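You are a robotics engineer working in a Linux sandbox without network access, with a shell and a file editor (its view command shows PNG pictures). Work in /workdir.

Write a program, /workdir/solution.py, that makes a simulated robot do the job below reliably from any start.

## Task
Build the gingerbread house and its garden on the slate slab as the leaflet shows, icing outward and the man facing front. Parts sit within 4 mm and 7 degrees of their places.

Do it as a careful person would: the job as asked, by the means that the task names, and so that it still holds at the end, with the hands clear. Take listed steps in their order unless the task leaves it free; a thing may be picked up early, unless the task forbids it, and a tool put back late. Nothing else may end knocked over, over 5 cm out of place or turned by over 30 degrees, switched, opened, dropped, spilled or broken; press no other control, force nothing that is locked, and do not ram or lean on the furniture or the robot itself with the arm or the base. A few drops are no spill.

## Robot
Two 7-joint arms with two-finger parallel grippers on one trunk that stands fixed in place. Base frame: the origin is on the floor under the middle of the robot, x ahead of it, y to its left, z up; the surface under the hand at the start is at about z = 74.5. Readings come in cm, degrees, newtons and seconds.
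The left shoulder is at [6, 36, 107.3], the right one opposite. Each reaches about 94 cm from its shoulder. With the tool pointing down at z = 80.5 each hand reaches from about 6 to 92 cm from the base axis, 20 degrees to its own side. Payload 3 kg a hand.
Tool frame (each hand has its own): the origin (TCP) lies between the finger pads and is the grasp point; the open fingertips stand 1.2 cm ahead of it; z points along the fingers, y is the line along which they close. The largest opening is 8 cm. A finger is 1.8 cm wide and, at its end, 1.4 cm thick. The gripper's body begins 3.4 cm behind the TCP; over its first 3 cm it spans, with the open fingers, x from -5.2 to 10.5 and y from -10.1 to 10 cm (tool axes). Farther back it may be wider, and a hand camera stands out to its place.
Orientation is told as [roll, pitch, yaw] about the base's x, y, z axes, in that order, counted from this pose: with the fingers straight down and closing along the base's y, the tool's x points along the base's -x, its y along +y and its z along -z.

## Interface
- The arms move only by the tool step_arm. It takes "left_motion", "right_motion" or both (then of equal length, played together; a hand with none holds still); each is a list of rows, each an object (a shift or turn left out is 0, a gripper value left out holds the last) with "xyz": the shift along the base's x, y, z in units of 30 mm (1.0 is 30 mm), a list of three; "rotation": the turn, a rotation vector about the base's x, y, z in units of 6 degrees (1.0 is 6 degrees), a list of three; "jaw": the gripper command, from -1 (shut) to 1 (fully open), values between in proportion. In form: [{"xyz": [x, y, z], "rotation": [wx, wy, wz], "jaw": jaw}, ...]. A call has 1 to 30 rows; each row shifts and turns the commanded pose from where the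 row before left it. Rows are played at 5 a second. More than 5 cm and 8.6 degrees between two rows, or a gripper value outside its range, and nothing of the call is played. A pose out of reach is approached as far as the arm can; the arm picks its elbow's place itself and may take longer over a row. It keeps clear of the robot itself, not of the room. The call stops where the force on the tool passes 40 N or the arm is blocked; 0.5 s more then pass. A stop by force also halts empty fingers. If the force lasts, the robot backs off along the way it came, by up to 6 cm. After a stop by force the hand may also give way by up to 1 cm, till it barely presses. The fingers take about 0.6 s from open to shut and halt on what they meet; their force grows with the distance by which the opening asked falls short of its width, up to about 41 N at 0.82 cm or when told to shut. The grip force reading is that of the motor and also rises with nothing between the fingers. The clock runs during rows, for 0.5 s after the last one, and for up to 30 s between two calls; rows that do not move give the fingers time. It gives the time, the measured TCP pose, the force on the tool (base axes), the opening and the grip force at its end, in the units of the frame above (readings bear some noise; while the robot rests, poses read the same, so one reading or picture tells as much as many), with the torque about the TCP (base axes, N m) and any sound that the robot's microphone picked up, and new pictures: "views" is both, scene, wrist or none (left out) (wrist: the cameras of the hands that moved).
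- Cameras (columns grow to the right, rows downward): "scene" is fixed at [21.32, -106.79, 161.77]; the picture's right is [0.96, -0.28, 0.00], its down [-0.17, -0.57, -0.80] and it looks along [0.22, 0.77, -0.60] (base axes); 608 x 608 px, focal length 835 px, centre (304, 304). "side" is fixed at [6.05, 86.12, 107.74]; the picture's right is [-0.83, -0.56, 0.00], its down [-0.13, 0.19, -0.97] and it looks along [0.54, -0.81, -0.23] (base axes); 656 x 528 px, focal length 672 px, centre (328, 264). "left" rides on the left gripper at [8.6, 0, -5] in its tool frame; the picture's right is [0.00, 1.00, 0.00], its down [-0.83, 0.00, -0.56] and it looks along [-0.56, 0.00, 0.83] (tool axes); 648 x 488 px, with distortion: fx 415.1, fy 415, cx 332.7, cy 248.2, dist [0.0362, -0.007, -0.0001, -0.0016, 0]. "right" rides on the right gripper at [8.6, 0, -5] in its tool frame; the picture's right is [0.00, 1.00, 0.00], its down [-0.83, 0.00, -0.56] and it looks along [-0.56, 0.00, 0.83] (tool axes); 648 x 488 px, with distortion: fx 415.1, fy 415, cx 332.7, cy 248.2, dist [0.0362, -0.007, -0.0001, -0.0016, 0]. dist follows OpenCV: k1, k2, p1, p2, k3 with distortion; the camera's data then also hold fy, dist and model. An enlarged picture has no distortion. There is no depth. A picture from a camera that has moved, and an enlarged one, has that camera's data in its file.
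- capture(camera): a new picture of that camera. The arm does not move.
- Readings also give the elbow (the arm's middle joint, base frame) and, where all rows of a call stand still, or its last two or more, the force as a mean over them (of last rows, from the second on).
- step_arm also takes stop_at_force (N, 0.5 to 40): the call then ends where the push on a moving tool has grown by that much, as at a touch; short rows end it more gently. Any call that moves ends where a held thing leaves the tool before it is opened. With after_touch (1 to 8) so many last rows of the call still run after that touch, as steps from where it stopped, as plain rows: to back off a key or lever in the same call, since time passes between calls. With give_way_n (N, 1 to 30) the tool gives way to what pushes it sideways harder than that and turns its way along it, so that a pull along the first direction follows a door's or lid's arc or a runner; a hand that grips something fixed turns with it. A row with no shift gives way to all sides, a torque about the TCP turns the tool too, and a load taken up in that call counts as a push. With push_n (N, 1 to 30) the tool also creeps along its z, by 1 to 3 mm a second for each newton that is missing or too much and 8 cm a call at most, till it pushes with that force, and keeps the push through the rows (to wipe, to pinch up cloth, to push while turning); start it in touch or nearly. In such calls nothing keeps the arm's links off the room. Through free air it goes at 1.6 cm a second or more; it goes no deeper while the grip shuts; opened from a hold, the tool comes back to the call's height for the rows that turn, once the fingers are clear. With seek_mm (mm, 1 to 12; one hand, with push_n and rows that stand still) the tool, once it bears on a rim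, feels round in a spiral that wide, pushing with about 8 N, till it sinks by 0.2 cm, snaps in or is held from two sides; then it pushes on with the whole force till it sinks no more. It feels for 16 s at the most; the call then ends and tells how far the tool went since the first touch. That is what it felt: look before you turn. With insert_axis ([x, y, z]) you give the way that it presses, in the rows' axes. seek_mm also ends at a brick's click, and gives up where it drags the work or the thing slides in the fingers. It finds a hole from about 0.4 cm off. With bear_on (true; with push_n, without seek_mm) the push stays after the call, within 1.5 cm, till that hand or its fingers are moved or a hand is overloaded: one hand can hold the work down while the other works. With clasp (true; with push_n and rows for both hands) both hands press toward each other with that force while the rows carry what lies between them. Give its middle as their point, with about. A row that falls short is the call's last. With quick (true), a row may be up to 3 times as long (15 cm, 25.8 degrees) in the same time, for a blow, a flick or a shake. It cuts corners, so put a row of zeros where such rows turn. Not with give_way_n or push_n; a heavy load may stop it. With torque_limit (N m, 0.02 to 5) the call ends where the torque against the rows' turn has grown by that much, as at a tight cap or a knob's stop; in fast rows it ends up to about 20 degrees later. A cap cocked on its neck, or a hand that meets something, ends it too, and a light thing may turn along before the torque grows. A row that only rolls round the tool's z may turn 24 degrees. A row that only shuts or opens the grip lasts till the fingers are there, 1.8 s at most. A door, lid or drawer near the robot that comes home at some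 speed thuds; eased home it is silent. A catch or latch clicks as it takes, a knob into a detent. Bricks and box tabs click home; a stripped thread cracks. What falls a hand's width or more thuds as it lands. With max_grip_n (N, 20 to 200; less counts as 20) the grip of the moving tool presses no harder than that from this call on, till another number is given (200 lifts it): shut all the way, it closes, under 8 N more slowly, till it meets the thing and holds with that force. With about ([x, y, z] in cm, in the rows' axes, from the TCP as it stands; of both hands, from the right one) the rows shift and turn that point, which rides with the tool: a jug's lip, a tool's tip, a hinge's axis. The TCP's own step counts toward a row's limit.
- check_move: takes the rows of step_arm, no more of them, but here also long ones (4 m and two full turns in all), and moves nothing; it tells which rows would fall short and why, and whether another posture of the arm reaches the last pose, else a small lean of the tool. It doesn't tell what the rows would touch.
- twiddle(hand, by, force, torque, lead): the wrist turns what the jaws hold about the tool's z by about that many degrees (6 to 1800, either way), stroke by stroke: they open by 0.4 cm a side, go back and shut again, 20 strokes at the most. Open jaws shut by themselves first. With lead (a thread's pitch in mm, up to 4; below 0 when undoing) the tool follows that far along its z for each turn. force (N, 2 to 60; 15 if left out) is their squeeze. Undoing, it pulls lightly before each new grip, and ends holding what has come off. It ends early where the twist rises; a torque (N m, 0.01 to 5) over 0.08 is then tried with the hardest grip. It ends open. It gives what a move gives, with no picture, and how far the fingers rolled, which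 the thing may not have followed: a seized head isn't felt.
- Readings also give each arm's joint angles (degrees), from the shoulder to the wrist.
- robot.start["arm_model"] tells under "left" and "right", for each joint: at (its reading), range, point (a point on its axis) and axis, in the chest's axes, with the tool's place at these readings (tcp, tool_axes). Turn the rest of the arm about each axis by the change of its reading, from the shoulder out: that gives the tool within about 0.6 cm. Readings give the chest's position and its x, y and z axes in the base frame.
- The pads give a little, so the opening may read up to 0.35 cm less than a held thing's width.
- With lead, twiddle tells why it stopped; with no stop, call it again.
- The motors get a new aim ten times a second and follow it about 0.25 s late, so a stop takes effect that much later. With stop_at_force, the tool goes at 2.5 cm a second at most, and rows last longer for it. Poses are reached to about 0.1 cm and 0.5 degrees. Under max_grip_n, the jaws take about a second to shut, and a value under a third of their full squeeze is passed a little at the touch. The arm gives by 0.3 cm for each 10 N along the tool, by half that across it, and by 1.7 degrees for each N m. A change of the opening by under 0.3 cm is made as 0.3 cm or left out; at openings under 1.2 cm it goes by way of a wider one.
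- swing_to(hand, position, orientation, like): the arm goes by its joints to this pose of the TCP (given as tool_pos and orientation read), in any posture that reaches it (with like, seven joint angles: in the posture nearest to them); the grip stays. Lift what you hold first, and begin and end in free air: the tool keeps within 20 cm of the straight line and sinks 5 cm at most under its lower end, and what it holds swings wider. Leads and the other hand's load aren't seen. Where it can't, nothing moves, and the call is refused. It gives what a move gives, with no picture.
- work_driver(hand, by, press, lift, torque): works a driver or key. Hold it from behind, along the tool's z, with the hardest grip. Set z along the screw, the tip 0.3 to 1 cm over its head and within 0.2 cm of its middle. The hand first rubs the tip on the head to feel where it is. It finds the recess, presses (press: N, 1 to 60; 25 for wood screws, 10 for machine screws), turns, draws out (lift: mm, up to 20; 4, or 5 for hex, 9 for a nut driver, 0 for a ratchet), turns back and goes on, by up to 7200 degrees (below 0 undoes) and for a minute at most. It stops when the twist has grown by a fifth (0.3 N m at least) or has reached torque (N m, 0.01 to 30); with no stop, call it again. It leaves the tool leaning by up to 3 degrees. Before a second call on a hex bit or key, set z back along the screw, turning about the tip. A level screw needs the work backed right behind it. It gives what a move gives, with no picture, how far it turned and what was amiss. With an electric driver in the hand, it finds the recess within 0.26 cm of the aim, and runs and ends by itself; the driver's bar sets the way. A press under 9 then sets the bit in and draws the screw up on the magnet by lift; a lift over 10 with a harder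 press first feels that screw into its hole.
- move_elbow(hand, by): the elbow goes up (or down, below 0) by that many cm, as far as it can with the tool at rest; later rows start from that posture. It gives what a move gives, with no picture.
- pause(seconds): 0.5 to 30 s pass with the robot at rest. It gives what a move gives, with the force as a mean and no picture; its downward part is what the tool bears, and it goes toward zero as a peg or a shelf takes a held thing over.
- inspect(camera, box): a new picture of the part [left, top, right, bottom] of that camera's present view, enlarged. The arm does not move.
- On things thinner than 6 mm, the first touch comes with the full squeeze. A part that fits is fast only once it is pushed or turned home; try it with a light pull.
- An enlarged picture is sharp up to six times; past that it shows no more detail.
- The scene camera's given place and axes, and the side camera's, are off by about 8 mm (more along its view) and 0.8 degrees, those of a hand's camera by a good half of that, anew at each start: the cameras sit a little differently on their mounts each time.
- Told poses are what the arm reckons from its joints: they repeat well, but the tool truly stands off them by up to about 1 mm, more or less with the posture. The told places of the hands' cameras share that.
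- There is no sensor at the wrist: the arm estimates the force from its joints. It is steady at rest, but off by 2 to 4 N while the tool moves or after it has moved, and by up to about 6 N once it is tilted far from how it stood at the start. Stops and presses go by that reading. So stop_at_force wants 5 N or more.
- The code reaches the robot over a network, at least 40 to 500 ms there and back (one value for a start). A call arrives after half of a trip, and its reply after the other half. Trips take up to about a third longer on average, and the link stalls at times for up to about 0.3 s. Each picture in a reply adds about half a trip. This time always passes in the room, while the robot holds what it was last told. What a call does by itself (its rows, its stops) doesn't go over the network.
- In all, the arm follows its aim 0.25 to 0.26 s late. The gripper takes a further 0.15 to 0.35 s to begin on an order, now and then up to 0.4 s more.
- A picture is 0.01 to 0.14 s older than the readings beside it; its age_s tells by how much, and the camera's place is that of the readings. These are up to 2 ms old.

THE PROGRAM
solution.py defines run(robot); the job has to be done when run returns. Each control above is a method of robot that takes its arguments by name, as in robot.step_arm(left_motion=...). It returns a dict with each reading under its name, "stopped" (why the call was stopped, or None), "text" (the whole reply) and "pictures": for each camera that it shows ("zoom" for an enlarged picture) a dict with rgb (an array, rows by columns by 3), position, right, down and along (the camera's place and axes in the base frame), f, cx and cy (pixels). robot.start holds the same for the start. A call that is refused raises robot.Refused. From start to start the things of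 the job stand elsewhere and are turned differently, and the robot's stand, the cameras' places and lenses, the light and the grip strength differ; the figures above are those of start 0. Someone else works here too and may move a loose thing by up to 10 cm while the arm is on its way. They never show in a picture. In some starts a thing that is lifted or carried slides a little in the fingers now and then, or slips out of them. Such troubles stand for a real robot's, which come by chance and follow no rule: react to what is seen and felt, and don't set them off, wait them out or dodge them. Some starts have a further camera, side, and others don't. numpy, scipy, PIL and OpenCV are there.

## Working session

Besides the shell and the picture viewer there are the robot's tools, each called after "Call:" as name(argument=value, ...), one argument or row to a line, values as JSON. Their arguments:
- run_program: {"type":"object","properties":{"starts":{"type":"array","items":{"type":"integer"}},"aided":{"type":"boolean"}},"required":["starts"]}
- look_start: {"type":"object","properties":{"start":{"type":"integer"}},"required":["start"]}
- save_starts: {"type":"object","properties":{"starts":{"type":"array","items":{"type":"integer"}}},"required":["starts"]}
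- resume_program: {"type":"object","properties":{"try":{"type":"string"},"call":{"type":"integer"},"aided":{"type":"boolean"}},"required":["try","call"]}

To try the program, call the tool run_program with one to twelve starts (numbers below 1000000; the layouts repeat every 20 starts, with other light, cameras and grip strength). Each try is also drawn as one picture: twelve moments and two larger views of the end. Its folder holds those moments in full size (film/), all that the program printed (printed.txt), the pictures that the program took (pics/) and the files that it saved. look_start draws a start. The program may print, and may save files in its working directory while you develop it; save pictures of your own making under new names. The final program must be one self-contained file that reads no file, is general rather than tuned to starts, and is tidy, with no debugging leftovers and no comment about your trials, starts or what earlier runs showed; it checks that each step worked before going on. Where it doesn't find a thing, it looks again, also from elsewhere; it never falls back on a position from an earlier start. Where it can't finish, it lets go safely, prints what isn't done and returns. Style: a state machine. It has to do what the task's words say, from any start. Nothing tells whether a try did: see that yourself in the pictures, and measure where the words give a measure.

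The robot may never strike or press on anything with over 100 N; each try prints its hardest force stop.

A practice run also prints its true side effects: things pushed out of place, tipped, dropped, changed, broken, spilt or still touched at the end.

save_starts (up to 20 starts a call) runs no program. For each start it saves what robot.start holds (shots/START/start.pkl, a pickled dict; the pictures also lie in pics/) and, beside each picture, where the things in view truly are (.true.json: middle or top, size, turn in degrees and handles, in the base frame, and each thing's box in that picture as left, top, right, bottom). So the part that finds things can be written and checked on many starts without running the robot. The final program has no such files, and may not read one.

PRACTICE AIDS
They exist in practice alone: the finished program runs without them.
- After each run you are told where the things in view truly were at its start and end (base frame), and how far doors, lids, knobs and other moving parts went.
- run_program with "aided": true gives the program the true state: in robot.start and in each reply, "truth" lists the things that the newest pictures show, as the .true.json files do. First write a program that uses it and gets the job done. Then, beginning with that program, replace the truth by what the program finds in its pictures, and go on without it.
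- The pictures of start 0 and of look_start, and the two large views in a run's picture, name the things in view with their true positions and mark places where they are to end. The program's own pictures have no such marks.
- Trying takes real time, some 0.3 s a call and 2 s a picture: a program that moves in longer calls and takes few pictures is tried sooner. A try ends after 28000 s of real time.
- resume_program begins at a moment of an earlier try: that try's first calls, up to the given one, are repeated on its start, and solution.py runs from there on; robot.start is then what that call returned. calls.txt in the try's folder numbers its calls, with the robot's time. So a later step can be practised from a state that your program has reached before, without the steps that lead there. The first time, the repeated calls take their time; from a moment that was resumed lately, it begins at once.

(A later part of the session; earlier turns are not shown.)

```bash
cd /workdir; cat src/c_arm.py src/d_fit.py
```

```text
# ---------------------------------------------------------------- the arms

FINGERS_DOWN = turn("y", 180)
FULL_OPENING = 8.0
EMPTY = 0.4
GRIP_FORCE, DRAG_FORCE = 20.0, 5.0
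MAX_ROWS = 30
APPROACH = 4.5
GRASP_PLAY = 1.6
RELEASE_PLAY = 1.0
JOINT_MARGIN, AT_EASE = 6.0, 18.0
COLUMN_RADIUS = 14.5
CAMERA_PLACE = frame((0, 1, 0), (-0.827, 0, -0.562), (-0.562, 0, 0.827), (8.6, 0, -5))


class Trouble(Exception):
    """A step did not work."""


class Slipped(Trouble):
    """The held part has left the fingers."""

    def __init__(self, part):
        super().__init__(f"the {part.kind} slipped out of the fingers")
        self.part = part


class Chain:
    """The kinematics of one arm."""

    def __init__(self, model, chest):
        self.rest, self.limits = np.array(model["at"]), np.array(model["range"])
        self.points = apply(chest, model["point"])
        self.axes = np.array(model["axis"]) @ chest[:3, :3].T
        self.tool = chest @ frame(*model["tool_axes"], model["tcp"])
        self.shoulder = self.points[0]
        self.outward = np.sign(self.shoulder[1])

    def forward(self, joints):
        """The tool's pose, and a point on and the direction of each joint's axis."""
        pose, points, axes = np.eye(4), np.empty((7, 3)), np.empty((7, 3))
        for i, angle in enumerate(np.radians(joints - self.rest)):
            points[i], axes[i] = pose[:3, :3] @ self.points[i] + pose[:3, 3], pose[:3, :3] @ self.axes[i]
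            step = np.eye(4)
            step[:3, :3] = cv2.Rodrigues(self.axes[i] * angle)[0]
            step[:3, 3] = self.points[i] - step[:3, :3] @ self.points[i]
            pose = pose @ step
        return pose @ self.tool, points, axes

    def ease(self, joints):
        """How many degrees the joints are from their limits, from a stretched elbow and from a straight wrist."""
        if joints is None:
            return -np.inf
        return min(*(joints - self.limits[:, 0]), *(self.limits[:, 1] - joints), joints[3] - 32, abs(joints[5]) + 3)

    def follow(self, goal, seed):
        """Joint angles near the seed that reach the pose without a roll of the upper arm, or None."""
        joints, free = np.array(seed, float), [0, 1, 3, 4, 5, 6]
        joints[3] = max(joints[3], 45)
        for _ in range(20):
            tool, points, axes = self.forward(joints)
            error = difference(tool, goal)
            if np.abs(error).max() < 0.03:
                return joints
            jacobian = np.c_[np.radians(np.cross(axes, tool[:3, 3] - points)), axes][free]
            step = np.linalg.solve(jacobian @ jacobian.T + 1e-4 * np.eye(6), jacobian @ error)
            joints[free] += step * min(1, 25 / np.abs(step).max())
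        return None

    def posture(self, goal, roll):
        """Joint angles that reach the pose with the upper arm rolled so far and the elbow high, or None."""
        toward = heading(goal[:3, 3] - self.shoulder) * self.axes[0, 2]
        seed = np.array([toward - 0.8 * roll, 15, roll, 110, 0, 60, 0])
        left = self.forward(seed)[0][:3, :3].T @ goal[:3, :3]
        seed[6] = heading((left[0, 0] + left[1, 1], left[1, 0] - left[0, 1])) * np.sign(self.axes[6] @ self.tool[:3, 2])
        joints = self.follow(goal, seed)
        if joints is None:
            return None
        elbow = self.forward(joints)[1][3]
        if roll and (abs(joints[1]) > 50 or elbow[1] * self.outward < 22):
            return None
        joints[6] = wrapped(joints[6] - self.limits[6].mean()) + self.limits[6].mean()
        return joints

    def solve(self, goal):
        """Joint angles that reach the pose at ease, with the elbow as upright as that allows; or None."""
        stretch, postures = np.linalg.norm(apply(goal, (0, 0, -21)) - self.shoulder), [None]
        for roll in [] if stretch > 82 else [0] if stretch > 62 else [0, 30, -30, 55, -55, 75, -75]:
            postures.append(self.posture(goal, roll * self.outward))
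            if self.ease(postures[-1]) > AT_EASE:
                break
        best = max(postures, key=self.ease)
        return best if self.ease(best) > JOINT_MARGIN and self.clears_column(best) else None

    def bend(self, first, last):
        """How far the hand, on its way by the joints from one posture to another, strays from the straight way."""
        poses = [self.forward(joints)[0] for joints in np.linspace(first, last, 5)]
        steps = np.linspace(np.zeros(6), difference(poses[0], poses[-1]), 5)
        return max(np.dot(gap(pose, advanced(poses[0], step)), (1, 0.2)) for pose, step in zip(poses, steps))

    def spheres(self, joints):
        """Centres and radii of spheres that cover the arm and its hand."""
        tool, points, _ = self.forward(joints)
        line = [points[0], points[3], points[4], apply(tool, (0, 0, -21)), apply(tool, (0, 0, -10))]
        links = np.concatenate([np.linspace(a, b, count)
                                for a, b, count in zip(line, line[1:], (5, 7, 2, 3))])
        hand = apply(tool, [(0, -7, -7), (0, 7, -7), (8.5, 0, -7), (0, 0, -2)])
        return np.r_[links, hand], np.r_[np.full(len(links), 7.0), np.full(len(hand), 4.5)]

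    def link_room(self, joints, points):
        """The least distance of the arm, from its elbow to its wrist, from the points and from the table."""
        centres, radii = (values[5:14] for values in self.spheres(joints))
        points = points[points[:, 2] > centres[:, 2].min() - 12]
        return (cdist(points, centres) - radii).min(initial=(centres[:, 2] - radii).min() - TABLE_HEIGHT)

    def clears_column(self, joints):
        """Whether the arm keeps its distance from the column on which the other arm stands."""
        centres, radii = self.spheres(joints)
        offsets = centres - self.shoulder * (1, -1, 1)
        offsets[:, 2] = np.maximum(offsets[:, 2], 0)
        return (np.linalg.norm(offsets, axis=1) - radii).min() > COLUMN_RADIUS


class Arm:
    """One arm with its gripper and its camera."""

    def __init__(self, robot, side):
        self.robot, self.side = robot, side
        chest = frame(*robot.start["chest axes"], robot.start["chest position"])
        self.chain = Chain(robot.start["arm_model"][side], chest)
        self.mount = np.eye(4)
        self.cast = np.array([0.08, 0.07])
        self.held = None
        self.in_hand = None
        self.retreat = None
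        self.dead_ends = []
        self.read(robot.start)
        self.aim = self.pose

    def read(self, reply):
        self.pose = (shift(*reply[f"{self.side}_tool_pos"])
                     @ turn("xyz", reply[f"{self.side}_orientation"]) @ FINGERS_DOWN)
        self.joints = np.array(reply[f"{self.side}_joint angles"])
        self.opening = reply[f"{self.side}_grip_width"]
        if self.held:
            self.held.pose = self.pose @ self.in_hand
            if self.opening < EMPTY:
                part, self.held = self.held, None
                self.aim = self.pose
                raise Slipped(part)

    def finish(self, reply, aim):
        """Takes in the reply to a motion, and tells whether it ran to its end."""
        self.read(reply)
        arrived = not reply["stopped"] and gap(self.pose, aim)[0] < 0.6
        self.aim = aim if arrived else self.pose
        return arrived

    def move(self, goal, pace=3.0, **options):
        """Goes in a straight line, by so many cm a row. False where it was stopped."""
        step = difference(self.aim, goal)
        if np.abs(step).max() < 0.01:
            return True
        count = int(max(np.linalg.norm(step[:3]) / pace, np.linalg.norm(step[3:]) / min(8, 6 * pace))) + 1
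        step = step / count
        row = {"xyz": list(step[:3] / 3), "rotation": list(step[3:] / 6)}
        for done in range(0, count, MAX_ROWS):
            rows = [row] * min(MAX_ROWS, count - done)
            reply = self.robot.step_arm(**{f"{self.side}_motion": rows}, **options)
            if not self.finish(reply, advanced(self.aim, step * len(rows))):
                return False
        return True

    def swing(self, goal, joints, splits=4):
        """Goes by the joints, in legs too short to stray from that way. False where the robot finds no way."""
        orientation = Rotation.from_matrix((goal @ FINGERS_DOWN)[:3, :3]).as_euler("xyz", degrees=True)
        if not splits or self.chain.bend(self.joints, joints) < (1.2 if self.held else 2.0):
            with suppress(self.robot.Refused):
                reply = self.robot.swing_to(hand=self.side, position=list(goal[:3, 3]),
                                            orientation=list(orientation), like=list(joints))
                if not self.finish(reply, goal):
                    raise Trouble(f"the {self.side} arm was stopped on its way")
                return True
        halfway = (self.joints + joints) / 2
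        return splits > 0 and (self.swing(self.chain.forward(halfway)[0], halfway, splits - 1)
                               and self.swing(goal, joints, splits - 1))

    def set_jaws(self, opening):
        row = {"jaw": 2 * min(opening / FULL_OPENING, 1) - 1}
        self.read(self.robot.step_arm(**{f"{self.side}_motion": [row]}, max_grip_n=GRIP_FORCE))

    def hold(self, part, pose):
        if not self.held:
            self.retreat = None
        self.held, self.in_hand, part.pose = part, inverse(self.pose) @ pose, pose

    def let_go(self, way_back):
        self.held, self.retreat = None, self.aim @ shift(z=-way_back)
        self.set_jaws(self.opening + RELEASE_PLAY + 0.1)

    def withdraw(self):
        """Takes the hand back out from among the things, if it is there."""
        retreat, self.retreat = self.retreat, None
        return retreat is None or self.move(retreat, 0.5, stop_at_force=15)

    def set_down(self):
        """Lowers the held part till it touches something, and lets go of it."""
        height = lowest(self.held.shape.solids, self.held.pose) - TABLE_HEIGHT
        self.move(moved(self.aim, -(height + 1) * UP), 0.3, stop_at_force=6)
        self.let_go(APPROACH)
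        self.withdraw()

    def drag(self, change):
        """Feels down for what lies under the fingers, and draws it along by this change of its pose."""
        self.move(self.aim @ shift(z=1.2), 0.12, stop_at_force=6)
        self.move(change @ self.aim, 0.3, push_n=DRAG_FORCE, stop_at_force=20)
        self.retreat = self.aim @ shift(z=-APPROACH)
        self.withdraw()

    def solids(self):
        """The hand's solids, each with the pose that it is given in."""
        return [(solid, self.pose) for solid in HAND_BODY + finger_solids(round(self.opening, 2))]

    def camera_pose(self, picture):
        """Where the camera is, by the picture's told axes and the calibrated mount."""
        told = frame(picture["right"], picture["down"], picture["along"])
        told[:3, 3] = self.pose[:3, 3] + (told @ inverse(CAMERA_PLACE))[:3, :3] @ CAMERA_PLACE[:3, 3]
        return told @ self.mount


def looking(target, distance, azimuth, elevation, roll=0.0):
    """The tool's pose whose camera looks at the target, along that heading and so far down."""
    camera = turn("z", azimuth) @ turn("y", elevation) @ frame((0, 1, 0), (0, 0, 1), (1, 0, 0)) @ turn("z", roll)
    return shift(*target) @ camera @ shift(z=-distance) @ inverse(CAMERA_PLACE)


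# ---------------------------------------------------------------- fitting shapes to pictures

@dataclass(eq=False)
class Thing:
    kind: str
    pose: np.ndarray

    @property
    def shape(self):
        return SHAPES[self.kind]

    @property
    def middle(self):
        return apply(self.pose, self.shape.middle)

    def solids(self):
        return [(solid, self.pose) for solid in self.shape.solids]

    def at(self, pose):
        return Thing(self.kind, pose)


class View:
    """A picture, the camera's pose (x right, y down, z ahead) and the hands that may hide things."""

    def __init__(self, picture, pose, hands, cast):
        self.rgb = picture["rgb"].astype(np.float32)
        self.pose, self.hands, self.cast = pose, hands, cast
        self.focal = np.array([picture["f"], picture.get("fy", picture["f"])])
        self.centre = np.array([picture["cx"], picture["cy"]]) - 0.5
        self.distortion = picture.get("dist", np.zeros(5))
        self.size = np.array(self.rgb.shape[1::-1])
        self.blurs = {}

    @property
    def eye(self):
        return self.pose[:3, 3]

    def project(self, points):
        local = (points - self.eye) @ self.pose[:3, :3]
        x, y = np.moveaxis(local[..., :2] / np.maximum(local[..., 2:], 1e-3), -1, 0)
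        k1, k2, p1, p2, _ = self.distortion
        r2 = np.minimum(x * x + y * y, 2.0)
        radial = 1 + k1 * r2 + k2 * r2 * r2
        x, y = (x * radial + 2 * p1 * x * y + p2 * (r2 + 2 * x * x),
                y * radial + 2 * p2 * x * y + p1 * (r2 + 2 * y * y))
        return np.stack([x, y], -1) * self.focal + self.centre

    def contains(self, pixels, border=3):
        return ((pixels > border) & (pixels < self.size - 1 - border)).all(-1)

    def shows(self, points, blockers, margin=0.15):
        """Which points are in the picture and not behind a hand or one of the blockers."""
        shown = self.contains(self.project(points))
        for solid, pose in self.hands + blockers:
            if shown.any():
                to_own = inverse(pose)
                shown[shown] = ~solid.hides(apply(to_own, points[shown]), apply(to_own, self.eye), margin)
        return shown

    def sample(self, pixels, blur):
        if blur not in self.blurs:
            self.blurs[blur] = cv2.GaussianBlur(self.rgb, (0, 0), blur)
        return cv2.remap(self.blurs[blur], pixels.astype(np.float32), None, cv2.INTER_LINEAR,
                         borderMode=cv2.BORDER_REPLICATE)

    def lookup(self, image, points):
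        pixels = np.clip(self.project(points) + 0.5, 0, self.size - 1).astype(int)
        return image[pixels[..., 1], pixels[..., 0]]

    def cover(self, solids):
        """A mask of the picture where these solids are."""
        mask = np.zeros(self.size[::-1], np.uint8)
        for solid, pose in solids:
            corners = apply(pose, solid.corners)
            if ((corners - self.eye) @ self.pose[:3, 2]).min() > 1:
                low, high = np.split(self.project(corners).round().astype(np.int32), 2)
                sides = np.stack([low, high, np.roll(high, 1, 0), np.roll(low, 1, 0)], 1)
                for polygon in [low, high, *sides]:
                    cv2.fillPoly(mask, [polygon], 1)
        return cv2.dilate(mask, None) > 0

    @cached_property
    def tint(self):
        """For each pixel, the logarithms of red over green and of green over blue."""
        return -np.diff(np.log(cv2.GaussianBlur(self.rgb, (0, 0), 0.6) + 6), axis=2)

    @cached_property
    def scale(self):
        """Pixels for each cm at the table."""
        return self.focal[0] * max(-self.pose[2, 2], 0.5) / (self.eye[2] - TABLE_HEIGHT)

    @cached_property
    def colours(self):
        """How much each pixel looks like each of the kit's colours, from 0 to 1."""
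        def ramp(values, none, full):
            return np.clip((values - none) / (full - none), 0, 1).astype(np.float32)

        red, yellow = np.moveaxis(self.tint - self.cast, 2, 0)
        blue = cv2.GaussianBlur(self.rgb[..., 2], (0, 0), 0.6) + 10
        around = cv2.morphologyEx(blue, cv2.MORPH_OPEN, disc(0.9 * self.scale))
        speck = cv2.morphologyEx(red.astype(np.float32), cv2.MORPH_TOPHAT, disc(0.45 * self.scale))
        overexposed = ramp(self.rgb[..., 0], 235, 250)
        maps = {"brown": ramp(red - yellow / 2, 0.12, 0.18) * ramp(red, 0.26, 0.36),
                "green": ramp(red, 0.05, -0.12) * ramp(yellow, 0.15, 0.3),
                "red": np.maximum(ramp(red - yellow / 2, 0.38, 0.55), ramp(speck, 0.25, 0.45)),
                "yellow": ramp(yellow - red, 0.22, 0.38) * np.maximum(ramp(red, -0.05, 0.05), overexposed),
                "grey": ramp(np.hypot(red, yellow), 0.17, 0.1) * ramp(blue, 40, 60),
                "white": ramp(blue / around, 1.15, 1.45) * ramp(yellow, 0.5, 0.3)}
        maps["paper"] = cv2.morphologyEx(maps["grey"], cv2.MORPH_CLOSE, np.ones((15, 15)))
        maps["bare"] = 1 - cv2.dilate(np.maximum(maps["white"], maps["yellow"]), disc(0.1 * self.scale))
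        return maps


def disc(radius):
    return cv2.getStructuringElement(cv2.MORPH_ELLIPSE, (2 * round(radius) + 1,) * 2)


def visible_edges(shape, pose, view, blockers):
    """Indices of the shape's edge points that the view shows, with a weight and a side for each."""
    eye = apply(inverse(pose), view.eye)
    point, way, a, b = shape.edges.transpose(1, 0, 2)
    sight = unit(eye - point)
    facing_a, facing_b = (sight * a).sum(1), (sight * b).sum(1)
    outline = np.where(shape.painted, facing_a > 0.3, facing_a * facing_b < 0)
    crease = ~shape.painted & (np.minimum(facing_a, facing_b) > 0.15) & ((a * b).sum(1) < 0.6)
    chosen = np.flatnonzero((outline | crease) & (np.abs((sight * way).sum(1)) < 0.93))
    outward = np.where(shape.painted[:, None], b, unit(a + b))
    lifted = point + 0.04 * np.where(shape.painted[:, None], a, outward)
    chosen = chosen[view.contains(view.project(apply(pose, point[chosen])))]
    for solid in shape.solids:
        chosen = chosen[~solid.hides(lifted[chosen], eye, 0.01)]
    chosen = chosen[view.shows(apply(pose, (lifted + 0.3 * sight)[chosen]), blockers)]
    return chosen, outline[chosen], outward[chosen]


@dataclass
class Matches:
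    """For each edge point of a shape, the strongest edges of a picture near it."""
    slopes: np.ndarray
    offsets: np.ndarray
    strengths: np.ndarray
    weights: np.ndarray
    noise: np.ndarray


def match_edges(shape, pose, view, blockers, pivot, spread, slack):
    """Searches across each visible edge, as far as the spread of the pose may have moved it."""
    chosen, outline, outward = visible_edges(shape, pose, view, blockers)
    if len(chosen) < 4:
        return None
    points = apply(pose, shape.edges[chosen, 0])
    ways, outward = shape.edges[chosen, 1] @ pose[:3, :3].T, outward @ pose[:3, :3].T
    across = unit(np.cross(ways, points - view.eye))
    across *= np.sign((across * outward).sum(1) + 1e-9)[:, None]
    pixels = view.project(points)
    along = unit(view.project(points + 0.01 * ways) - pixels)
    normal = along @ np.array([[0, 1], [-1, 0]])
    scale = ((view.project(points + 0.01 * across) - pixels) * normal).sum(1) * 100
    normal, scale = normal * np.sign(scale)[:, None], np.abs(scale)

    own = across @ pivot[:3, :3]
    slopes = np.c_[own, np.radians(np.cross(apply(inverse(pivot), points), own))]
    reach = np.median(scale * (2.5 * np.linalg.norm(slopes * spread, axis=1) + slack)) + 3
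    step = 0.7 * 2 ** int(np.clip(np.log2(max(reach / 28, np.median(scale) / 60, 1)) + 0.5, 0, 3))
    ticks = step * np.arange(-int(reach / step) - 2, int(reach / step) + 3)
    lines = pixels[:, None] + ticks[:, None] * normal[:, None]
    profile = np.mean([view.sample(lines + k * step * along[:, None], step) for k in (-1.7, 0, 1.7)], axis=0)
    change = profile[:, 2:] - profile[:, :-2]
    steepness = np.linalg.norm(change, axis=2)
    before, peak, after = steepness[:, :-2], steepness[:, 1:-1], steepness[:, 2:]
    offsets = ticks[2:-2] + step * (before - after) / np.minimum(2 * (before - 2 * peak + after), -1e-9)
    contrast = peak / (profile[:, 2:-2].mean(2) + 40)
    strengths = ((peak >= before) & (peak > after)) * contrast ** 2 / (contrast ** 2 + 0.07 ** 2)
    unexpected = (change[:, 1:-1].sum(2) > 0) == shape.brighter[chosen, None]
    strengths *= np.where(unexpected & outline[:, None], 0.45, 1.0)
    best = np.argsort(-strengths, axis=1)[:, :2 + int(min(len(ticks) / 10, 5))]
    breadth = shape.girth[chosen] * scale * (np.abs((across * outward).sum(1)) + 0.01)
    return Matches(slopes, np.take_along_axis(offsets, best, 1) / scale[:, None],
                   np.take_along_axis(strengths, best, 1),
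                   np.where(outline, 1.0, 0.3) * np.minimum(breadth / 2.5, 1), np.hypot(0.025, 0.8 / scale))


@dataclass
class Fit:
    change: np.ndarray
    support: float = 0.0
    seen: float = 0.0


def settle(matches, steps, so_far, spread, widths):
    """Draws each of the trial steps to the nearest strong edges; gives the best and its support."""
    for width in widths:
        width = np.hypot(width, matches.noise)
        misses = matches.offsets - (steps @ matches.slopes.T)[..., None]
        likeness = matches.strengths * np.exp(-0.5 * (misses / width[:, None]) ** 2)
        nearest = likeness.argmax(2)[..., None]
        likeness, misses = (np.take_along_axis(a, nearest, 2)[..., 0] for a in (likeness, misses))
        weights = matches.weights * likeness / (likeness + 0.15) / width ** 2 / 3
        normal = np.einsum("mn,ni,nj->mij", weights, matches.slopes, matches.slopes, optimize=True)
        pull = (weights * misses) @ matches.slopes - (steps + so_far) / spread ** 2
        steps = steps + np.linalg.solve(normal + np.diag(spread ** -2.0), pull[..., None])[..., 0]
    score = np.log(likeness + 0.15) @ matches.weights / 3 - 0.5 * (((steps + so_far) / spread) ** 2).sum(1)
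    best = score.argmax()
    return steps[best], np.average(likeness[best], weights=matches.weights)


def fit(shape, pose, views, spread, blockers, pivot):
    """The small change of the pose after which the shape's edges agree best with the pictures.

    The spread tells how far off the pose may be, along and about the axes of the pivot.
    """
    spread = np.array(spread, float)
    trials = np.random.default_rng(0).normal(size=(100, 6)) * spread
    rounds = [(1.0, 0.1, trials, [0.2, 0.2, 0.14, 0.1, 0.07, 0.05, 0.05]),
              (0.2, 0.15, trials[:12] * 0.2, [0.1, 0.07, 0.05, 0.03, 0.02]),
              (0.0, 0.1, trials[:1] * 0, [0.04, 0.02, 0.01, 0, 0, 0.03])]
    so_far, result = np.zeros(6), Fit(np.eye(4))
    for share, slack, steps, widths in rounds:
        found = [match_edges(shape, result.change @ pose, view, blockers, pivot, share * spread, slack)
                 for view in views]
        found = [m for m in found if m]
        if not found:
            return Fit(np.eye(4))
        count = min(m.offsets.shape[1] for m in found)
        thinning = 1 + sum(len(m.noise) for m in found) * len(steps) // 30000
        matches = Matches(*(np.concatenate(parts)[::thinning] for parts in zip(
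            *[(m.slopes, m.offsets[:, :count], m.strengths[:, :count], m.weights, m.noise) for m in found])))
        step, support = settle(matches, np.r_[[np.zeros(6)], steps[1:]], so_far, spread, widths)
        so_far = so_far + step
        result = Fit(pivot @ twist(so_far) @ inverse(pivot), support, matches.weights.sum())
    return result
```

```bash
cd /workdir; cat src/e_find.py src/g_shop.py
```

```text
# ---------------------------------------------------------------- finding things

DOUBTFUL, CONVINCING, CLEAR, CERTAIN = 0.25, 0.37, 0.53, 0.78
STICK_REST_HEIGHT = 1.3


@dataclass
class Sighting:
    """A thing as fitted to pictures: how well they agree, from 0 to 1, and how much of it they show."""
    thing: Thing
    agreement: float
    seen: float

    @property
    def merit(self):
        return self.agreement * min(1.0, self.seen / 25)

    @property
    def confirmed(self):
        return self.merit > CONVINCING

    @property
    def refuted(self):
        return self.seen > 15 and self.agreement < DOUBTFUL


def solids_of(things):
    return [solid for thing in things for solid in thing.solids()]


def blockers_for(thing, others):
    """The solids of the other things that are near enough to hide the thing."""
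    return solids_of(other for other in others
                     if other is not thing and np.linalg.norm(other.middle - thing.middle) < 22 + other.shape.radius)


def colour_agreement(thing, views, blockers):
    """How well the pictures have the thing's colours where it would show them and not around it."""
    shape, hits = thing.shape, defaultdict(list)
    for view in views:
        hidden = view.cover(view.hands + [(solid, pose) for solid, pose in blockers if solid.colour == shape.colour]
                            + thing.solids())
        halo = apply(thing.pose, shape.halo)
        halo = halo[view.contains(view.project(halo)) & ~view.lookup(hidden, halo)]
        hits["halo"] += list(1 - view.lookup(view.colours[shape.colour], halo))
        for colour, spots in shape.spots.items():
            points, normals = apply(thing.pose, spots[:, 0]), spots[:, 1] @ thing.pose[:3, :3].T
            sight = unit(view.eye - points)
            chosen = few(np.flatnonzero((sight * normals).sum(1) > 0.2), 80)
            chosen = chosen[view.shows((points + 0.25 * sight)[chosen], blockers + thing.solids(), 0.0)]
            image = view.colours[colour]
            image = image if colour == "bare" else cv2.dilate(image, disc(0.1 * view.scale))
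            hits[colour] += list(view.lookup(image, points[chosen]))
    weights = [min(len(found), 16) * (0.3 if colour == "red" else 1) for colour, found in hits.items()]
    rates = [np.log(0.15 + 0.85 * np.mean(found)) if found else 0 for found in hits.values()]
    return np.exp(np.average(rates, weights=weights)) if hits[shape.colour] else 0.0


def refine(thing, views, things, spread):
    """Fits a thing to the pictures. The spread tells how far off it may be, along and about the base's axes."""
    blockers = blockers_for(thing, things)
    result = fit(thing.shape, thing.pose, views, spread, blockers, shift(*thing.middle))
    return sighting_of(thing.at(result.change @ thing.pose), result, views, blockers)


def sighting_of(thing, result, views, blockers):
    return Sighting(thing, result.support * colour_agreement(thing, views, blockers), result.seen)


def refine_either_way(part, views, things, spread):
    """Fits a part whose iced face may have been taken for its bare one."""
    sighting = refine(part, views, things, spread)
    if part.kind not in PLATES or "bare" not in part.shape.spots:
        return sighting
    others = [thing for thing in things if thing is not part]
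    reverse = refine(part.at(part.pose @ turn("z", 180)), views, others, spread)
    return reverse if reverse.merit > 1.2 * sighting.merit else sighting


def refine_held(part, views, things, hand):
    """Fits a part that the fingers squeeze, and that may have slid or turned in them; the smaller slides first."""
    blockers, sightings = blockers_for(part, things), []
    usual, wide = {"stick": 0.0, "roof": 0.03}.get(part.kind, 0.05), (0.9, 0.2, 0.9, 4, 10, 4)
    starts = [(usual, 0, 0, (0.4, 0.12, 0.4, 1, 4, 1)), (usual, 0, 0, wide), (2.4 * usual, 0, 0, wide)]
    starts += [(usual, slide, angle, wide) for slide in (0.3, 1.5) for angle in (0, 20, -20, 40, -40, 65, -65)]
    for squeeze, slide, angle, spread in starts:
        in_hand = shift(z=slide) @ turn("y", angle) @ inverse(hand) @ part.pose
        result = fit(part.shape, hand @ np.diag([1, 1 - squeeze, 1, 1]) @ in_hand, views, spread, blockers, hand)
        sightings.append(sighting_of(part.at(result.change @ hand @ in_hand), result, views, blockers))
        best = max(sightings, key=lambda sighting: sighting.merit * (1.1 if sighting is sightings[0] else 1))
        if best.merit > (CLEAR if len(sightings) < 3 else CONVINCING):
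            break
    return best


def level_slab(pose):
    """The slab's pose as it lies on the table."""
    return shift(*pose[:2, 3], TABLE_HEIGHT + SLAB_THICKNESS) @ turn("z", heading(pose[:3, 0]))


def calibrate_cameras(arms, slab, views):
    """Finds the slab's exact place, and each camera's mount and colour cast, from (arm, view) pairs of the slab."""
    top = slab.shape.spots["grey"]
    top = apply(slab.pose, top[top[:, 1, 2] > 0.9, 0])
    for arm in arms:
        tints = [view.lookup(view.tint, top[view.shows(top, [])]) for owner, view in views if owner is arm]
        if len(tints) < 3:
            raise Trouble(f"the {arm.side} camera has too few views of the slab")
        arm.cast = np.median(np.concatenate(tints), axis=0)
    records = [(arms.index(arm), view, view.pose @ inverse(arm.mount)) for arm, view in views]
    for arm, view in views:
        view.cast = arm.cast

    def misses(values, seen):
        pose, mounts = shift(*values[:2], slab.pose[2, 3]) @ turn("z", values[2]), values[3:].reshape(2, 6)
        return np.concatenate([mounts.ravel() / 0.6] + [
            difference(pose, told @ twist(mounts[index]) @ relative) / (0.06, 0.06, 0.06, 0.25, 0.25, 0.1)
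            for index, told, relative in seen])

    values = np.r_[slab.pose[:2, 3], heading(slab.pose[:3, 0]), np.zeros(12)]
    for spread in ((0.7, 0.7, 0.6, 0.8, 0.8, 1.2), (0.4, 0.4, 0.4, 0.8, 0.8, 0.8)):
        sightings = [refine(slab, [view], [], spread) for _, view, _ in records]
        seen = [(index, told, inverse(view.pose) @ sighting.thing.pose)
                for (index, view, told), sighting in zip(records, sightings) if sighting.merit > DOUBTFUL]
        solution = least_squares(misses, values, args=(seen,), loss="soft_l1")
        values = solution.x
        slab.pose = shift(*values[:2], slab.pose[2, 3]) @ turn("z", values[2])
        for index, view, told in records:
            arms[index].mount = twist(values[3:].reshape(2, 6)[index])
            view.pose = told @ arms[index].mount
    if len(seen) < len(records) - 2 or np.abs(solution.fun).max() > 10:
        raise Trouble("the pictures of the slab don't agree")


class Evidence:
    """What the colours of some pictures say for or against a kind of thing, where no known thing is."""

    def __init__(self, kind, views, known):
        self.kind, self.shape, self.views, self.maps = kind, SHAPES[kind], views, []
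        main = self.shape.colour
        for view in views:
            covered = view.cover(solids_of(thing for thing in known if thing.kind not in SUPPORTS))
            alike = [thing for thing in known if thing.shape.colour == main or thing.kind.startswith("leaflet")]
            blind = view.cover(view.hands + solids_of(alike))
            blind[[0, -1]] = blind[:, [0, -1]] = True
            if main == "white":
                blind |= covered
            maps = {}
            for colour in self.shape.spots:
                image = cv2.dilate(view.colours[colour], disc(view.scale * (0.1 if colour in (main, "bare") else 0.3)))
                image = image - (0.9 if colour == "bare" else 0.4)
                maps[colour] = np.where(blind | (covered & (image < 0)), 0, image)
            self.maps.append(maps)

    def admits(self, points, slack):
        """Which of the points may lie on the thing."""
        votes = np.array([view.lookup(cv2.dilate(maps[self.shape.colour], disc(slack * view.scale)), points)
                          for view, maps in zip(self.views, self.maps)])
        return (votes.max(0) > 0.3) & (votes.min(0) > -0.1)

    def scores(self, turns, middles):
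        """How well the thing fits with these rotation matrices and places of its middle."""
        shape, total = self.shape, np.zeros(len(middles))
        turns = np.broadcast_to(turns, (len(middles), 3, 3)).transpose(0, 2, 1).astype(np.float32)
        for view, maps in zip(self.views, self.maps):
            inside = view.contains(view.project(middles), -shape.radius * view.scale)
            own, places = turns[inside], middles[inside, None]
            sight = own @ unit(view.eye - middles[inside])[..., None]
            total[inside] -= 1.5 * view.lookup(maps[shape.colour], (few(shape.halo, 24) - shape.middle) @ own + places).mean(1)
            for colour, spots in shape.spots.items():
                weight, spots = (3.0, few(spots, 50)) if colour == shape.colour else (2.5 / len(maps), few(spots, 16))
                facing = (spots[:, 1] @ sight)[..., 0] > 0.15
                hits = view.lookup(maps[colour], (spots[:, 0] - shape.middle) @ own + places)
                total[inside] += weight * (hits * facing).sum(1) / (facing.sum(1) + 1)
        return total

    def best(self, turns, middles, scores, count):
        """The best poses that differ from each other."""
        poses = []
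        while len(poses) < count and len(scores) and scores.max() > 0.8:
            i = scores.argmax()
            poses.append(frame(*turns[i].T, middles[i]) @ shift(*-self.shape.middle))
            alike = (turns * turns[i]).sum((1, 2)) > 1 + 2 * np.cos(np.radians(25))
            scores = np.where(alike & (np.linalg.norm(middles - middles[i], axis=1) < 1.5), 0, scores)
        return poses


def laid_out(evidence):
    """Likely poses of a thing that stands or lies as it was laid out, each with its spread."""
    kind, shape = evidence.kind, evidence.shape
    foot = SLAB_THICKNESS if kind == "slab" else BOARD_THICKNESS + STICK_REST_HEIGHT * (kind == "stick")
    pitch, step = (1.0, 6) if kind == "slab" else (0.6, 9)
    cells = np.mgrid[15:90:pitch, -75:75:pitch, 0:1].reshape(3, -1).T + (TABLE_HEIGHT + foot) * UP
    cells = cells[evidence.admits(cells + np.median(shape.spots[shape.colour][:, 0, 2]) * UP, 0.6)]
    middles = few(cells, 2500) + shape.middle[2] * UP
    turns = np.array([turn("z", angle)[:3, :3] for angle in range(0, 360, step)])
    scores = np.concatenate([evidence.scores(rotation, middles) for rotation in turns])
    poses = evidence.best(np.repeat(turns, len(middles), 0), np.tile(middles, (len(turns), 1)), scores, 8)
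    lean = {"roof": 4.0, "slab": 1.0}.get(kind, 0.5)
    return [(pose, (0.5, 0.5, 0.3, lean, lean, 4)) for pose in poses]


def leaflet_in(view, known):
    """The leaflet that faces the robot in the picture, or None."""
    evidence = Evidence("leaflet", [view], known)
    grid = np.mgrid[55:115:1.5, -35:35:1.5, -30:31:5].reshape(3, -1).T
    turns = Rotation.from_rotvec(grid[:, 2:] * UP, degrees=True).as_matrix()
    middles = grid * (1, 1, 0) + (TABLE_HEIGHT + evidence.shape.middle[2]) * UP
    sightings = (refine(Thing("leaflet", pose), [view], known, (1.2, 1.2, 0.4, 0.5, 0.5, 3))
                 for pose in evidence.best(turns, middles, evidence.scores(turns, middles), 12))
    return next((sighting.thing for sighting in sightings if sighting.merit > CERTAIN), None)


def tumbled(evidence):
    """Likely poses of a part that may lie in any way, found by trying many and improving the best."""
    shape, random = evidence.shape, np.random.default_rng(0)
    cells = np.mgrid[15:90:0.8, -75:75:0.8, TABLE_HEIGHT + 0.5:TABLE_HEIGHT + 15:0.8].reshape(3, -1).T
    cells = cells[evidence.admits(cells, 0.2)]
    if not len(cells):
        return []

    def rated(turns, middles):
        matrices = turns.as_matrix()
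        lowest = (matrices[:, 2] @ (shape.solids[0].corners - shape.middle).T).min(1) + middles[:, 2]
        return evidence.scores(matrices, middles) - 2 * np.maximum(TABLE_HEIGHT - lowest, 0)

    count, climbers, trials = 12000, 150, 8
    half_turns = Rotation.from_rotvec(np.r_[180 * np.eye(3), np.zeros((15, 3))], degrees=True)
    flat = (Rotation.from_rotvec(random.uniform(0, 360, (count // 2, 1)) * UP, degrees=True)
            * Rotation.from_rotvec(random.choice([0, 90, 180, 270], (count // 2, 1)) * (1, 0, 0), degrees=True))
    turns = Rotation.concatenate([flat, Rotation.from_quat(random.normal(size=(count // 2, 4)))])
    middles = random.choice(cells, count) - turns.apply(0.7 * (random.choice(shape.skin, count) - shape.middle))
    scores = rated(turns, middles)
    chosen = np.argsort(-scores)[:climbers]
    for size in np.geomspace(1.0, 0.15, 20):
        parents = np.repeat(chosen, trials)
        steps = size * random.normal(size=(len(parents), 6)) * (random.random((len(parents), 6)) < 0.6)
        flips = random.integers(len(half_turns), size=len(parents))
        steps[::trials], flips[::trials] = 0, len(half_turns) - 1
        turns = turns[parents] * Rotation.from_rotvec(20 * steps[:, 3:], degrees=True) * half_turns[flips]
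        middles = middles[parents] + steps[:, :3]
        scores = rated(turns, middles)
        chosen = scores.reshape(-1, trials).argmax(1) + np.arange(0, len(scores), trials)
    poses = evidence.best(turns[chosen].as_matrix(), middles[chosen], scores[chosen], 10)
    return [(pose, (0.4, 0.4, 0.4, 5, 5, 5)) for pose in poses]


def depths(thing, other):
    """How far points of the thing's skin lie inside the other thing."""
    return -other.shape.distance(apply(inverse(other.pose) @ thing.pose, thing.shape.skin))


def overlap(thing, other):
    return (depths(thing, other) > (0.25 if other.kind in SUPPORTS else 0)).mean() > 0.15


def identify(kinds, guesses, views, known, admissible=lambda thing: True):
    """Those of the wanted things that the pictures show, apart from the known ones; the clearest first."""
    found, kinds = [], list(kinds)
    while kinds and views:
        others, count = known + found, len(found)
        sightings = [refine(Thing(kind, pose), views, others, spread)
                     for kind in sorted(set(kinds)) for pose, spread in guesses(Evidence(kind, views, others))]
        for sighting in sorted(sightings, key=lambda sighting: -sighting.merit):
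            thing = sighting.thing
            if (sighting.confirmed and thing.kind in kinds and admissible(thing)
                    and not any(overlap(thing, other) for other in known + found)):
                found.append(thing)
                kinds.remove(thing.kind)
        if len(found) == count:
            break
    return found


def board_under(kind, parts, views):
    """The board, found by the parts that stand in their places on it and by its edges; or None."""
    pairs = [(part.pose[:3, 3] * (1, 1, 0), np.array([x, y, 0]))
             for part in parts for name, x, y in BOARDS[kind] if name == part.kind]
    options = []
    for (a, own_a), (b, own_b) in combinations(pairs, 2):
        pose = shift(*a) @ turn("z", heading(b - a) - heading(own_b - own_a)) @ shift(*-own_a)
        count = sum(np.linalg.norm(apply(pose, own) - point) < 0.5 for point, own in pairs)
        options += [(count + np.linalg.norm(b - a) / 100, pose)] if count > 1 else []
    if not options:
        return None
    found = Thing(kind, moved(max(options, key=lambda option: option[0])[1], (TABLE_HEIGHT + BOARD_THICKNESS) * UP))
    result = fit(found.shape, found.pose, views, (0.2, 0.2, 0.02, 0.02, 0.02, 0.7), blockers_for(found, parts), found.pose)
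    return found.at(result.change @ found.pose)


# ---------------------------------------------------------------- the table and what is on it

NEAR, ALIGNED = 0.3, 4.5
TALLEST_PART = 13.0


@dataclass(eq=False)
class Step:
    """One part to be set in: its place in the slab's frame, and the height above it at which it first touches."""
    name: str
    kind: str
    place: np.ndarray
    engagement: float = CLIP_HEIGHT


def leaflet_steps():
    steps = [Step(f"{side} wall", "wall", WALL_PLACES[side]) for side in SIDES]
    steps += [Step("door gable", "door gable", shift(y=-2), 6.0),
              Step("plain gable", "plain gable", shift(y=7) @ turn("z", 180), 6.0)]
    steps += [Step(f"{side} roof", "roof", ROOF_PLACES[side]) for side in SIDES]
    steps += [Step("candy stick", "stick", STICK_PLACE, 1.0)]
    for kind, yaw, engagement in (("short tree", 0, CLIP_HEIGHT), ("tall tree", 90, 6.0)):
        # The far side comes first, so that it gets the nearer of two like parts.
        steps += [Step(f"{side} {kind}", kind, TREE_PLACES[side] @ turn("z", yaw), engagement)
                  for side in ("right", "left")]
    return steps + [Step("man", "man", MAN_PLACE), Step("fence", "fence", FENCE_PLACE)]


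def is_at(part, place, distance=NEAR, angle=ALIGNED):
    """Whether the part is within so many cm and degrees of the place."""
    if part.kind == "stick":
        turned = np.degrees(np.arccos(min(1.0, abs(part.pose[:3, 1] @ place[:3, 1]))))
    else:
        turned = min(gap(part.pose, pose)[1] for pose in equivalents(part.kind, place))
    return turned < angle and np.linalg.norm(part.middle - apply(place, part.shape.middle)) < distance


def rests_on(upper, lower):
    return upper.middle[2] > lower.middle[2] and depths(upper.at(moved(upper.pose, -0.6 * UP)), lower).max() > 0.2


class Workshop:
    """What is known of the things on the table, and how the arms get about among them and look at them."""

    def __init__(self, robot):
        self.robot = robot
        self.arms = [Arm(robot, side) for side in SIDES]
        self.steps = leaflet_steps()
        self.slab, self.fixtures, self.parts = None, [], []
        self.dismissed = []

    # ---- what is known

    def things(self, but=None):
        return [thing for thing in [self.slab] + self.fixtures + self.parts if thing and thing is not but]

    def missing(self):
        """The kinds of the parts whose whereabouts are unknown."""
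        return list((Counter(step.kind for step in self.steps) - Counter(part.kind for part in self.parts)).elements())

    def target(self, step):
        return self.slab.pose @ step.place

    def placed(self, step):
        """The part that is in this step's place, or None."""
        return next((part for part in self.parts if part.kind == step.kind and is_at(part, self.target(step))), None)

    def dismiss(self, part):
        """Forgets a part that proved of no use, so that it is looked for anew."""
        self.parts.remove(part)
        self.dismissed.append(part)

    def loose(self):
        placed = [self.placed(step) for step in self.steps]
        return [part for part in self.parts if part not in placed]

    @property
    def holder(self):
        return next((arm for arm in self.arms if arm.held), None)

    def other(self, arm):
        return self.arms[arm is self.arms[0]]

    def free_arms(self, point):
        """The arms that hold nothing, the one nearest to the point first."""
        return sorted((arm for arm in self.arms if not arm.held),
                      key=lambda arm: np.linalg.norm(point - arm.chain.shoulder))

    # ---- getting about

    def try_travel(self, arm, goal):
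        if np.allclose(arm.aim, goal, atol=0.01):
            return True
        floor = TABLE_HEIGHT + TALLEST_PART if self.missing() else BOARD_CLEARANCE
        for refusals in range(4):
            ways = routes(arm, self.other(arm), goal, self.things(but=arm.held), floor)
            way = next(islice(ways, refusals, None), None)
            if way is None:
                break
            start, end, joints = way
            if not arm.move(start, 2.0):
                raise Trouble(f"the {arm.side} hand was stopped on its way up")
            if arm.swing(end, joints):
                if not arm.move(goal, 1.0, stop_at_force=12):
                    raise Trouble(f"the {arm.side} hand was stopped on its way down")
                return True
        return False

    def park(self, arm):
        return not arm.held and any(self.try_travel(arm, shift(x, y * arm.chain.outward, 110) @ FINGERS_DOWN)
                                    for x, y in ((36, 55), (42, 42), (48, 30)))

    def travel(self, arm, goal):
        """Goes to the pose by a clear way, with the other arm moved aside if need be. False where there is none."""
        return arm.chain.solve(goal) is not None and (
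            self.try_travel(arm, goal) or any(self.park(aside) and self.try_travel(arm, goal)
                                              for aside in (self.other(arm), arm, self.other(arm))))

    def go(self, arm, goal):
        if not self.travel(arm, goal):
            arm.dead_ends.append(goal)
            raise Trouble(f"the {arm.side} arm finds no clear way")

    # ---- looking

    def photo(self, arm, box=None):
        if box is None:
            picture = self.robot.capture(camera=arm.side)["pictures"][arm.side]
        else:
            picture = self.robot.inspect(camera=arm.side, box=box)["pictures"]["zoom"]
        fingers = [(solid, arm.pose) for solid in finger_solids(round(arm.opening, 2))]
        return View(picture, arm.camera_pose(picture), fingers + self.other(arm).solids(), arm.cast)

    def anchor(self, views):
        """Corrects the common pose of these pictures by the slab in them, and gives the sighting of it."""
        sighting = refine(self.slab, views, self.things(), (0.12, 0.12, 0.12, 0.1, 0.1, 0.15))
        for view in views if sighting.confirmed else []:
            view.pose = self.slab.pose @ inverse(sighting.thing.pose) @ view.pose
        return sighting

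    def close_up(self, arm, thing):
        """An enlarged picture of the thing, and the sighting of the slab that goes with it."""
        whole = self.photo(arm)
        pixels = whole.project(apply(thing.pose, thing.shape.skin))
        extent = np.ptp(pixels, axis=0) + 5 * whole.focal / np.linalg.norm(thing.middle - whole.eye)
        size = whole.size * np.clip((extent / whole.size).max(), 0.25, 1.0)
        corner = np.clip((pixels.min(0) + pixels.max(0) - size) / 2, 0, whole.size - size)
        enlarged = self.photo(arm, [int(value) for value in (*corner, *(corner + size))])
        return enlarged, self.anchor([whole, enlarged])

    def both_views(self, arm, thing):
        """The pictures of a thing at this arm's fingers: its own, and a close one from the other hand."""
        own = self.photo(arm)
        beside, slab = self.close_up(self.other(arm), thing)
        if self.anchor([own]).refuted and slab.refuted:
            raise Trouble("the slab is not where it was")
        return [own, beside]

    def vantages(self, thing, descent=0.0):
        """Brings a free hand's camera to one good view of the thing after another, and yields its arm."""
        sights = []
        for arm in self.free_arms(thing.middle):
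            other = self.other(arm)
            if np.linalg.norm(other.pose[:2, 3] - thing.middle[:2]) < 25:
                self.park(other)
            for tool in viewpoints(arm, other, thing, self.things(but=thing), descent)[:30]:
                sight = unit((tool @ CAMERA_PLACE)[:3, 3] - thing.middle)
                if len(sights) < 3 and all(sight @ earlier < 0.85 for earlier in sights) and self.travel(arm, tool):
                    sights.append(sight)
                    yield arm

    def look_around(self, point):
        """Pictures of the table round a point, from up to four sides."""
        views, azimuths = [], [0, 110, -110, 55, -55, 180]
        centre = np.r_[point[:2], TABLE_HEIGHT + 4]
        for arm in self.free_arms(centre):
            if len(views) < 3:
                self.park(self.other(arm))
                for azimuth in list(azimuths):
                    directions = product((40, 33), azimuth + np.array([0, 20, -20]), (55, 67, 45))
                    tools = stations(arm, self.other(arm), centre, self.things(), directions)
                    if len(views) < 4 and any(self.travel(arm, tool) for tool, _ in islice(tools, 4)):
                        views.append(self.photo(arm))
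                        azimuths.remove(azimuth)
        return views

    def follow_slab(self, views):
        """Finds the slab anew after it has been moved, and with it all that stands on it."""
        riders = [part for part in self.parts if part not in self.loose()]
        for slab in identify(["slab"], laid_out, views, self.fixtures + self.loose()):
            change = level_slab(slab.pose) @ inverse(self.slab.pose)
            for thing in [self.slab] + riders:
                thing.pose = change @ thing.pose

    def find_boards(self, views):
        for found in filter(None, (board_under(kind, self.loose(), views) for kind in BOARDS)):
            self.fixtures = [thing for thing in self.fixtures if thing.kind != found.kind] + [found]

    def find_missing(self, views):
        def in_place(evidence):
            return [(self.target(step), (0.3, 0.3, 0.3, 3, 3, 3))
                    for step in self.steps if step.kind == evidence.kind and not self.placed(step)]

        def anyhow(evidence):
            return in_place(evidence) + laid_out(evidence) + tumbled(evidence)

        def admissible(thing):
            return sum(thing.kind == other.kind and is_at(thing, other.pose, 1.0, 15) for other in self.dismissed) < 3

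        self.parts[:0] = identify(self.missing(), anyhow, views, self.things(), admissible)

    def take_stock(self, views):
        """Checks all things against the pictures, and finds again those that are gone from where they were."""
        slabs = [self.anchor([view]) for view in views]
        if sum(slab.refuted for slab in slabs) > sum(slab.confirmed for slab in slabs):
            self.follow_slab(views)
        self.find_missing(views)
        count, held = len(self.parts), [arm.held for arm in self.arms]
        for part in sorted(self.parts, key=lambda part: -part.middle[2]):
            placed = filter(None, map(self.placed, self.steps))
            if part in held or any(rests_on(upper, part) for upper in placed):
                continue
            sighting = refine_either_way(part, views, self.things(), (0.3, 0.3, 0.2, 2, 2, 2))
            if sighting.refuted:
                self.parts.remove(part)
            elif sighting.confirmed and not is_at(sighting.thing, part.pose, 0.25, 3):
                part.pose = sighting.thing.pose
        if len(self.parts) < count:
            self.find_missing(views)
            self.find_boards(views)
```

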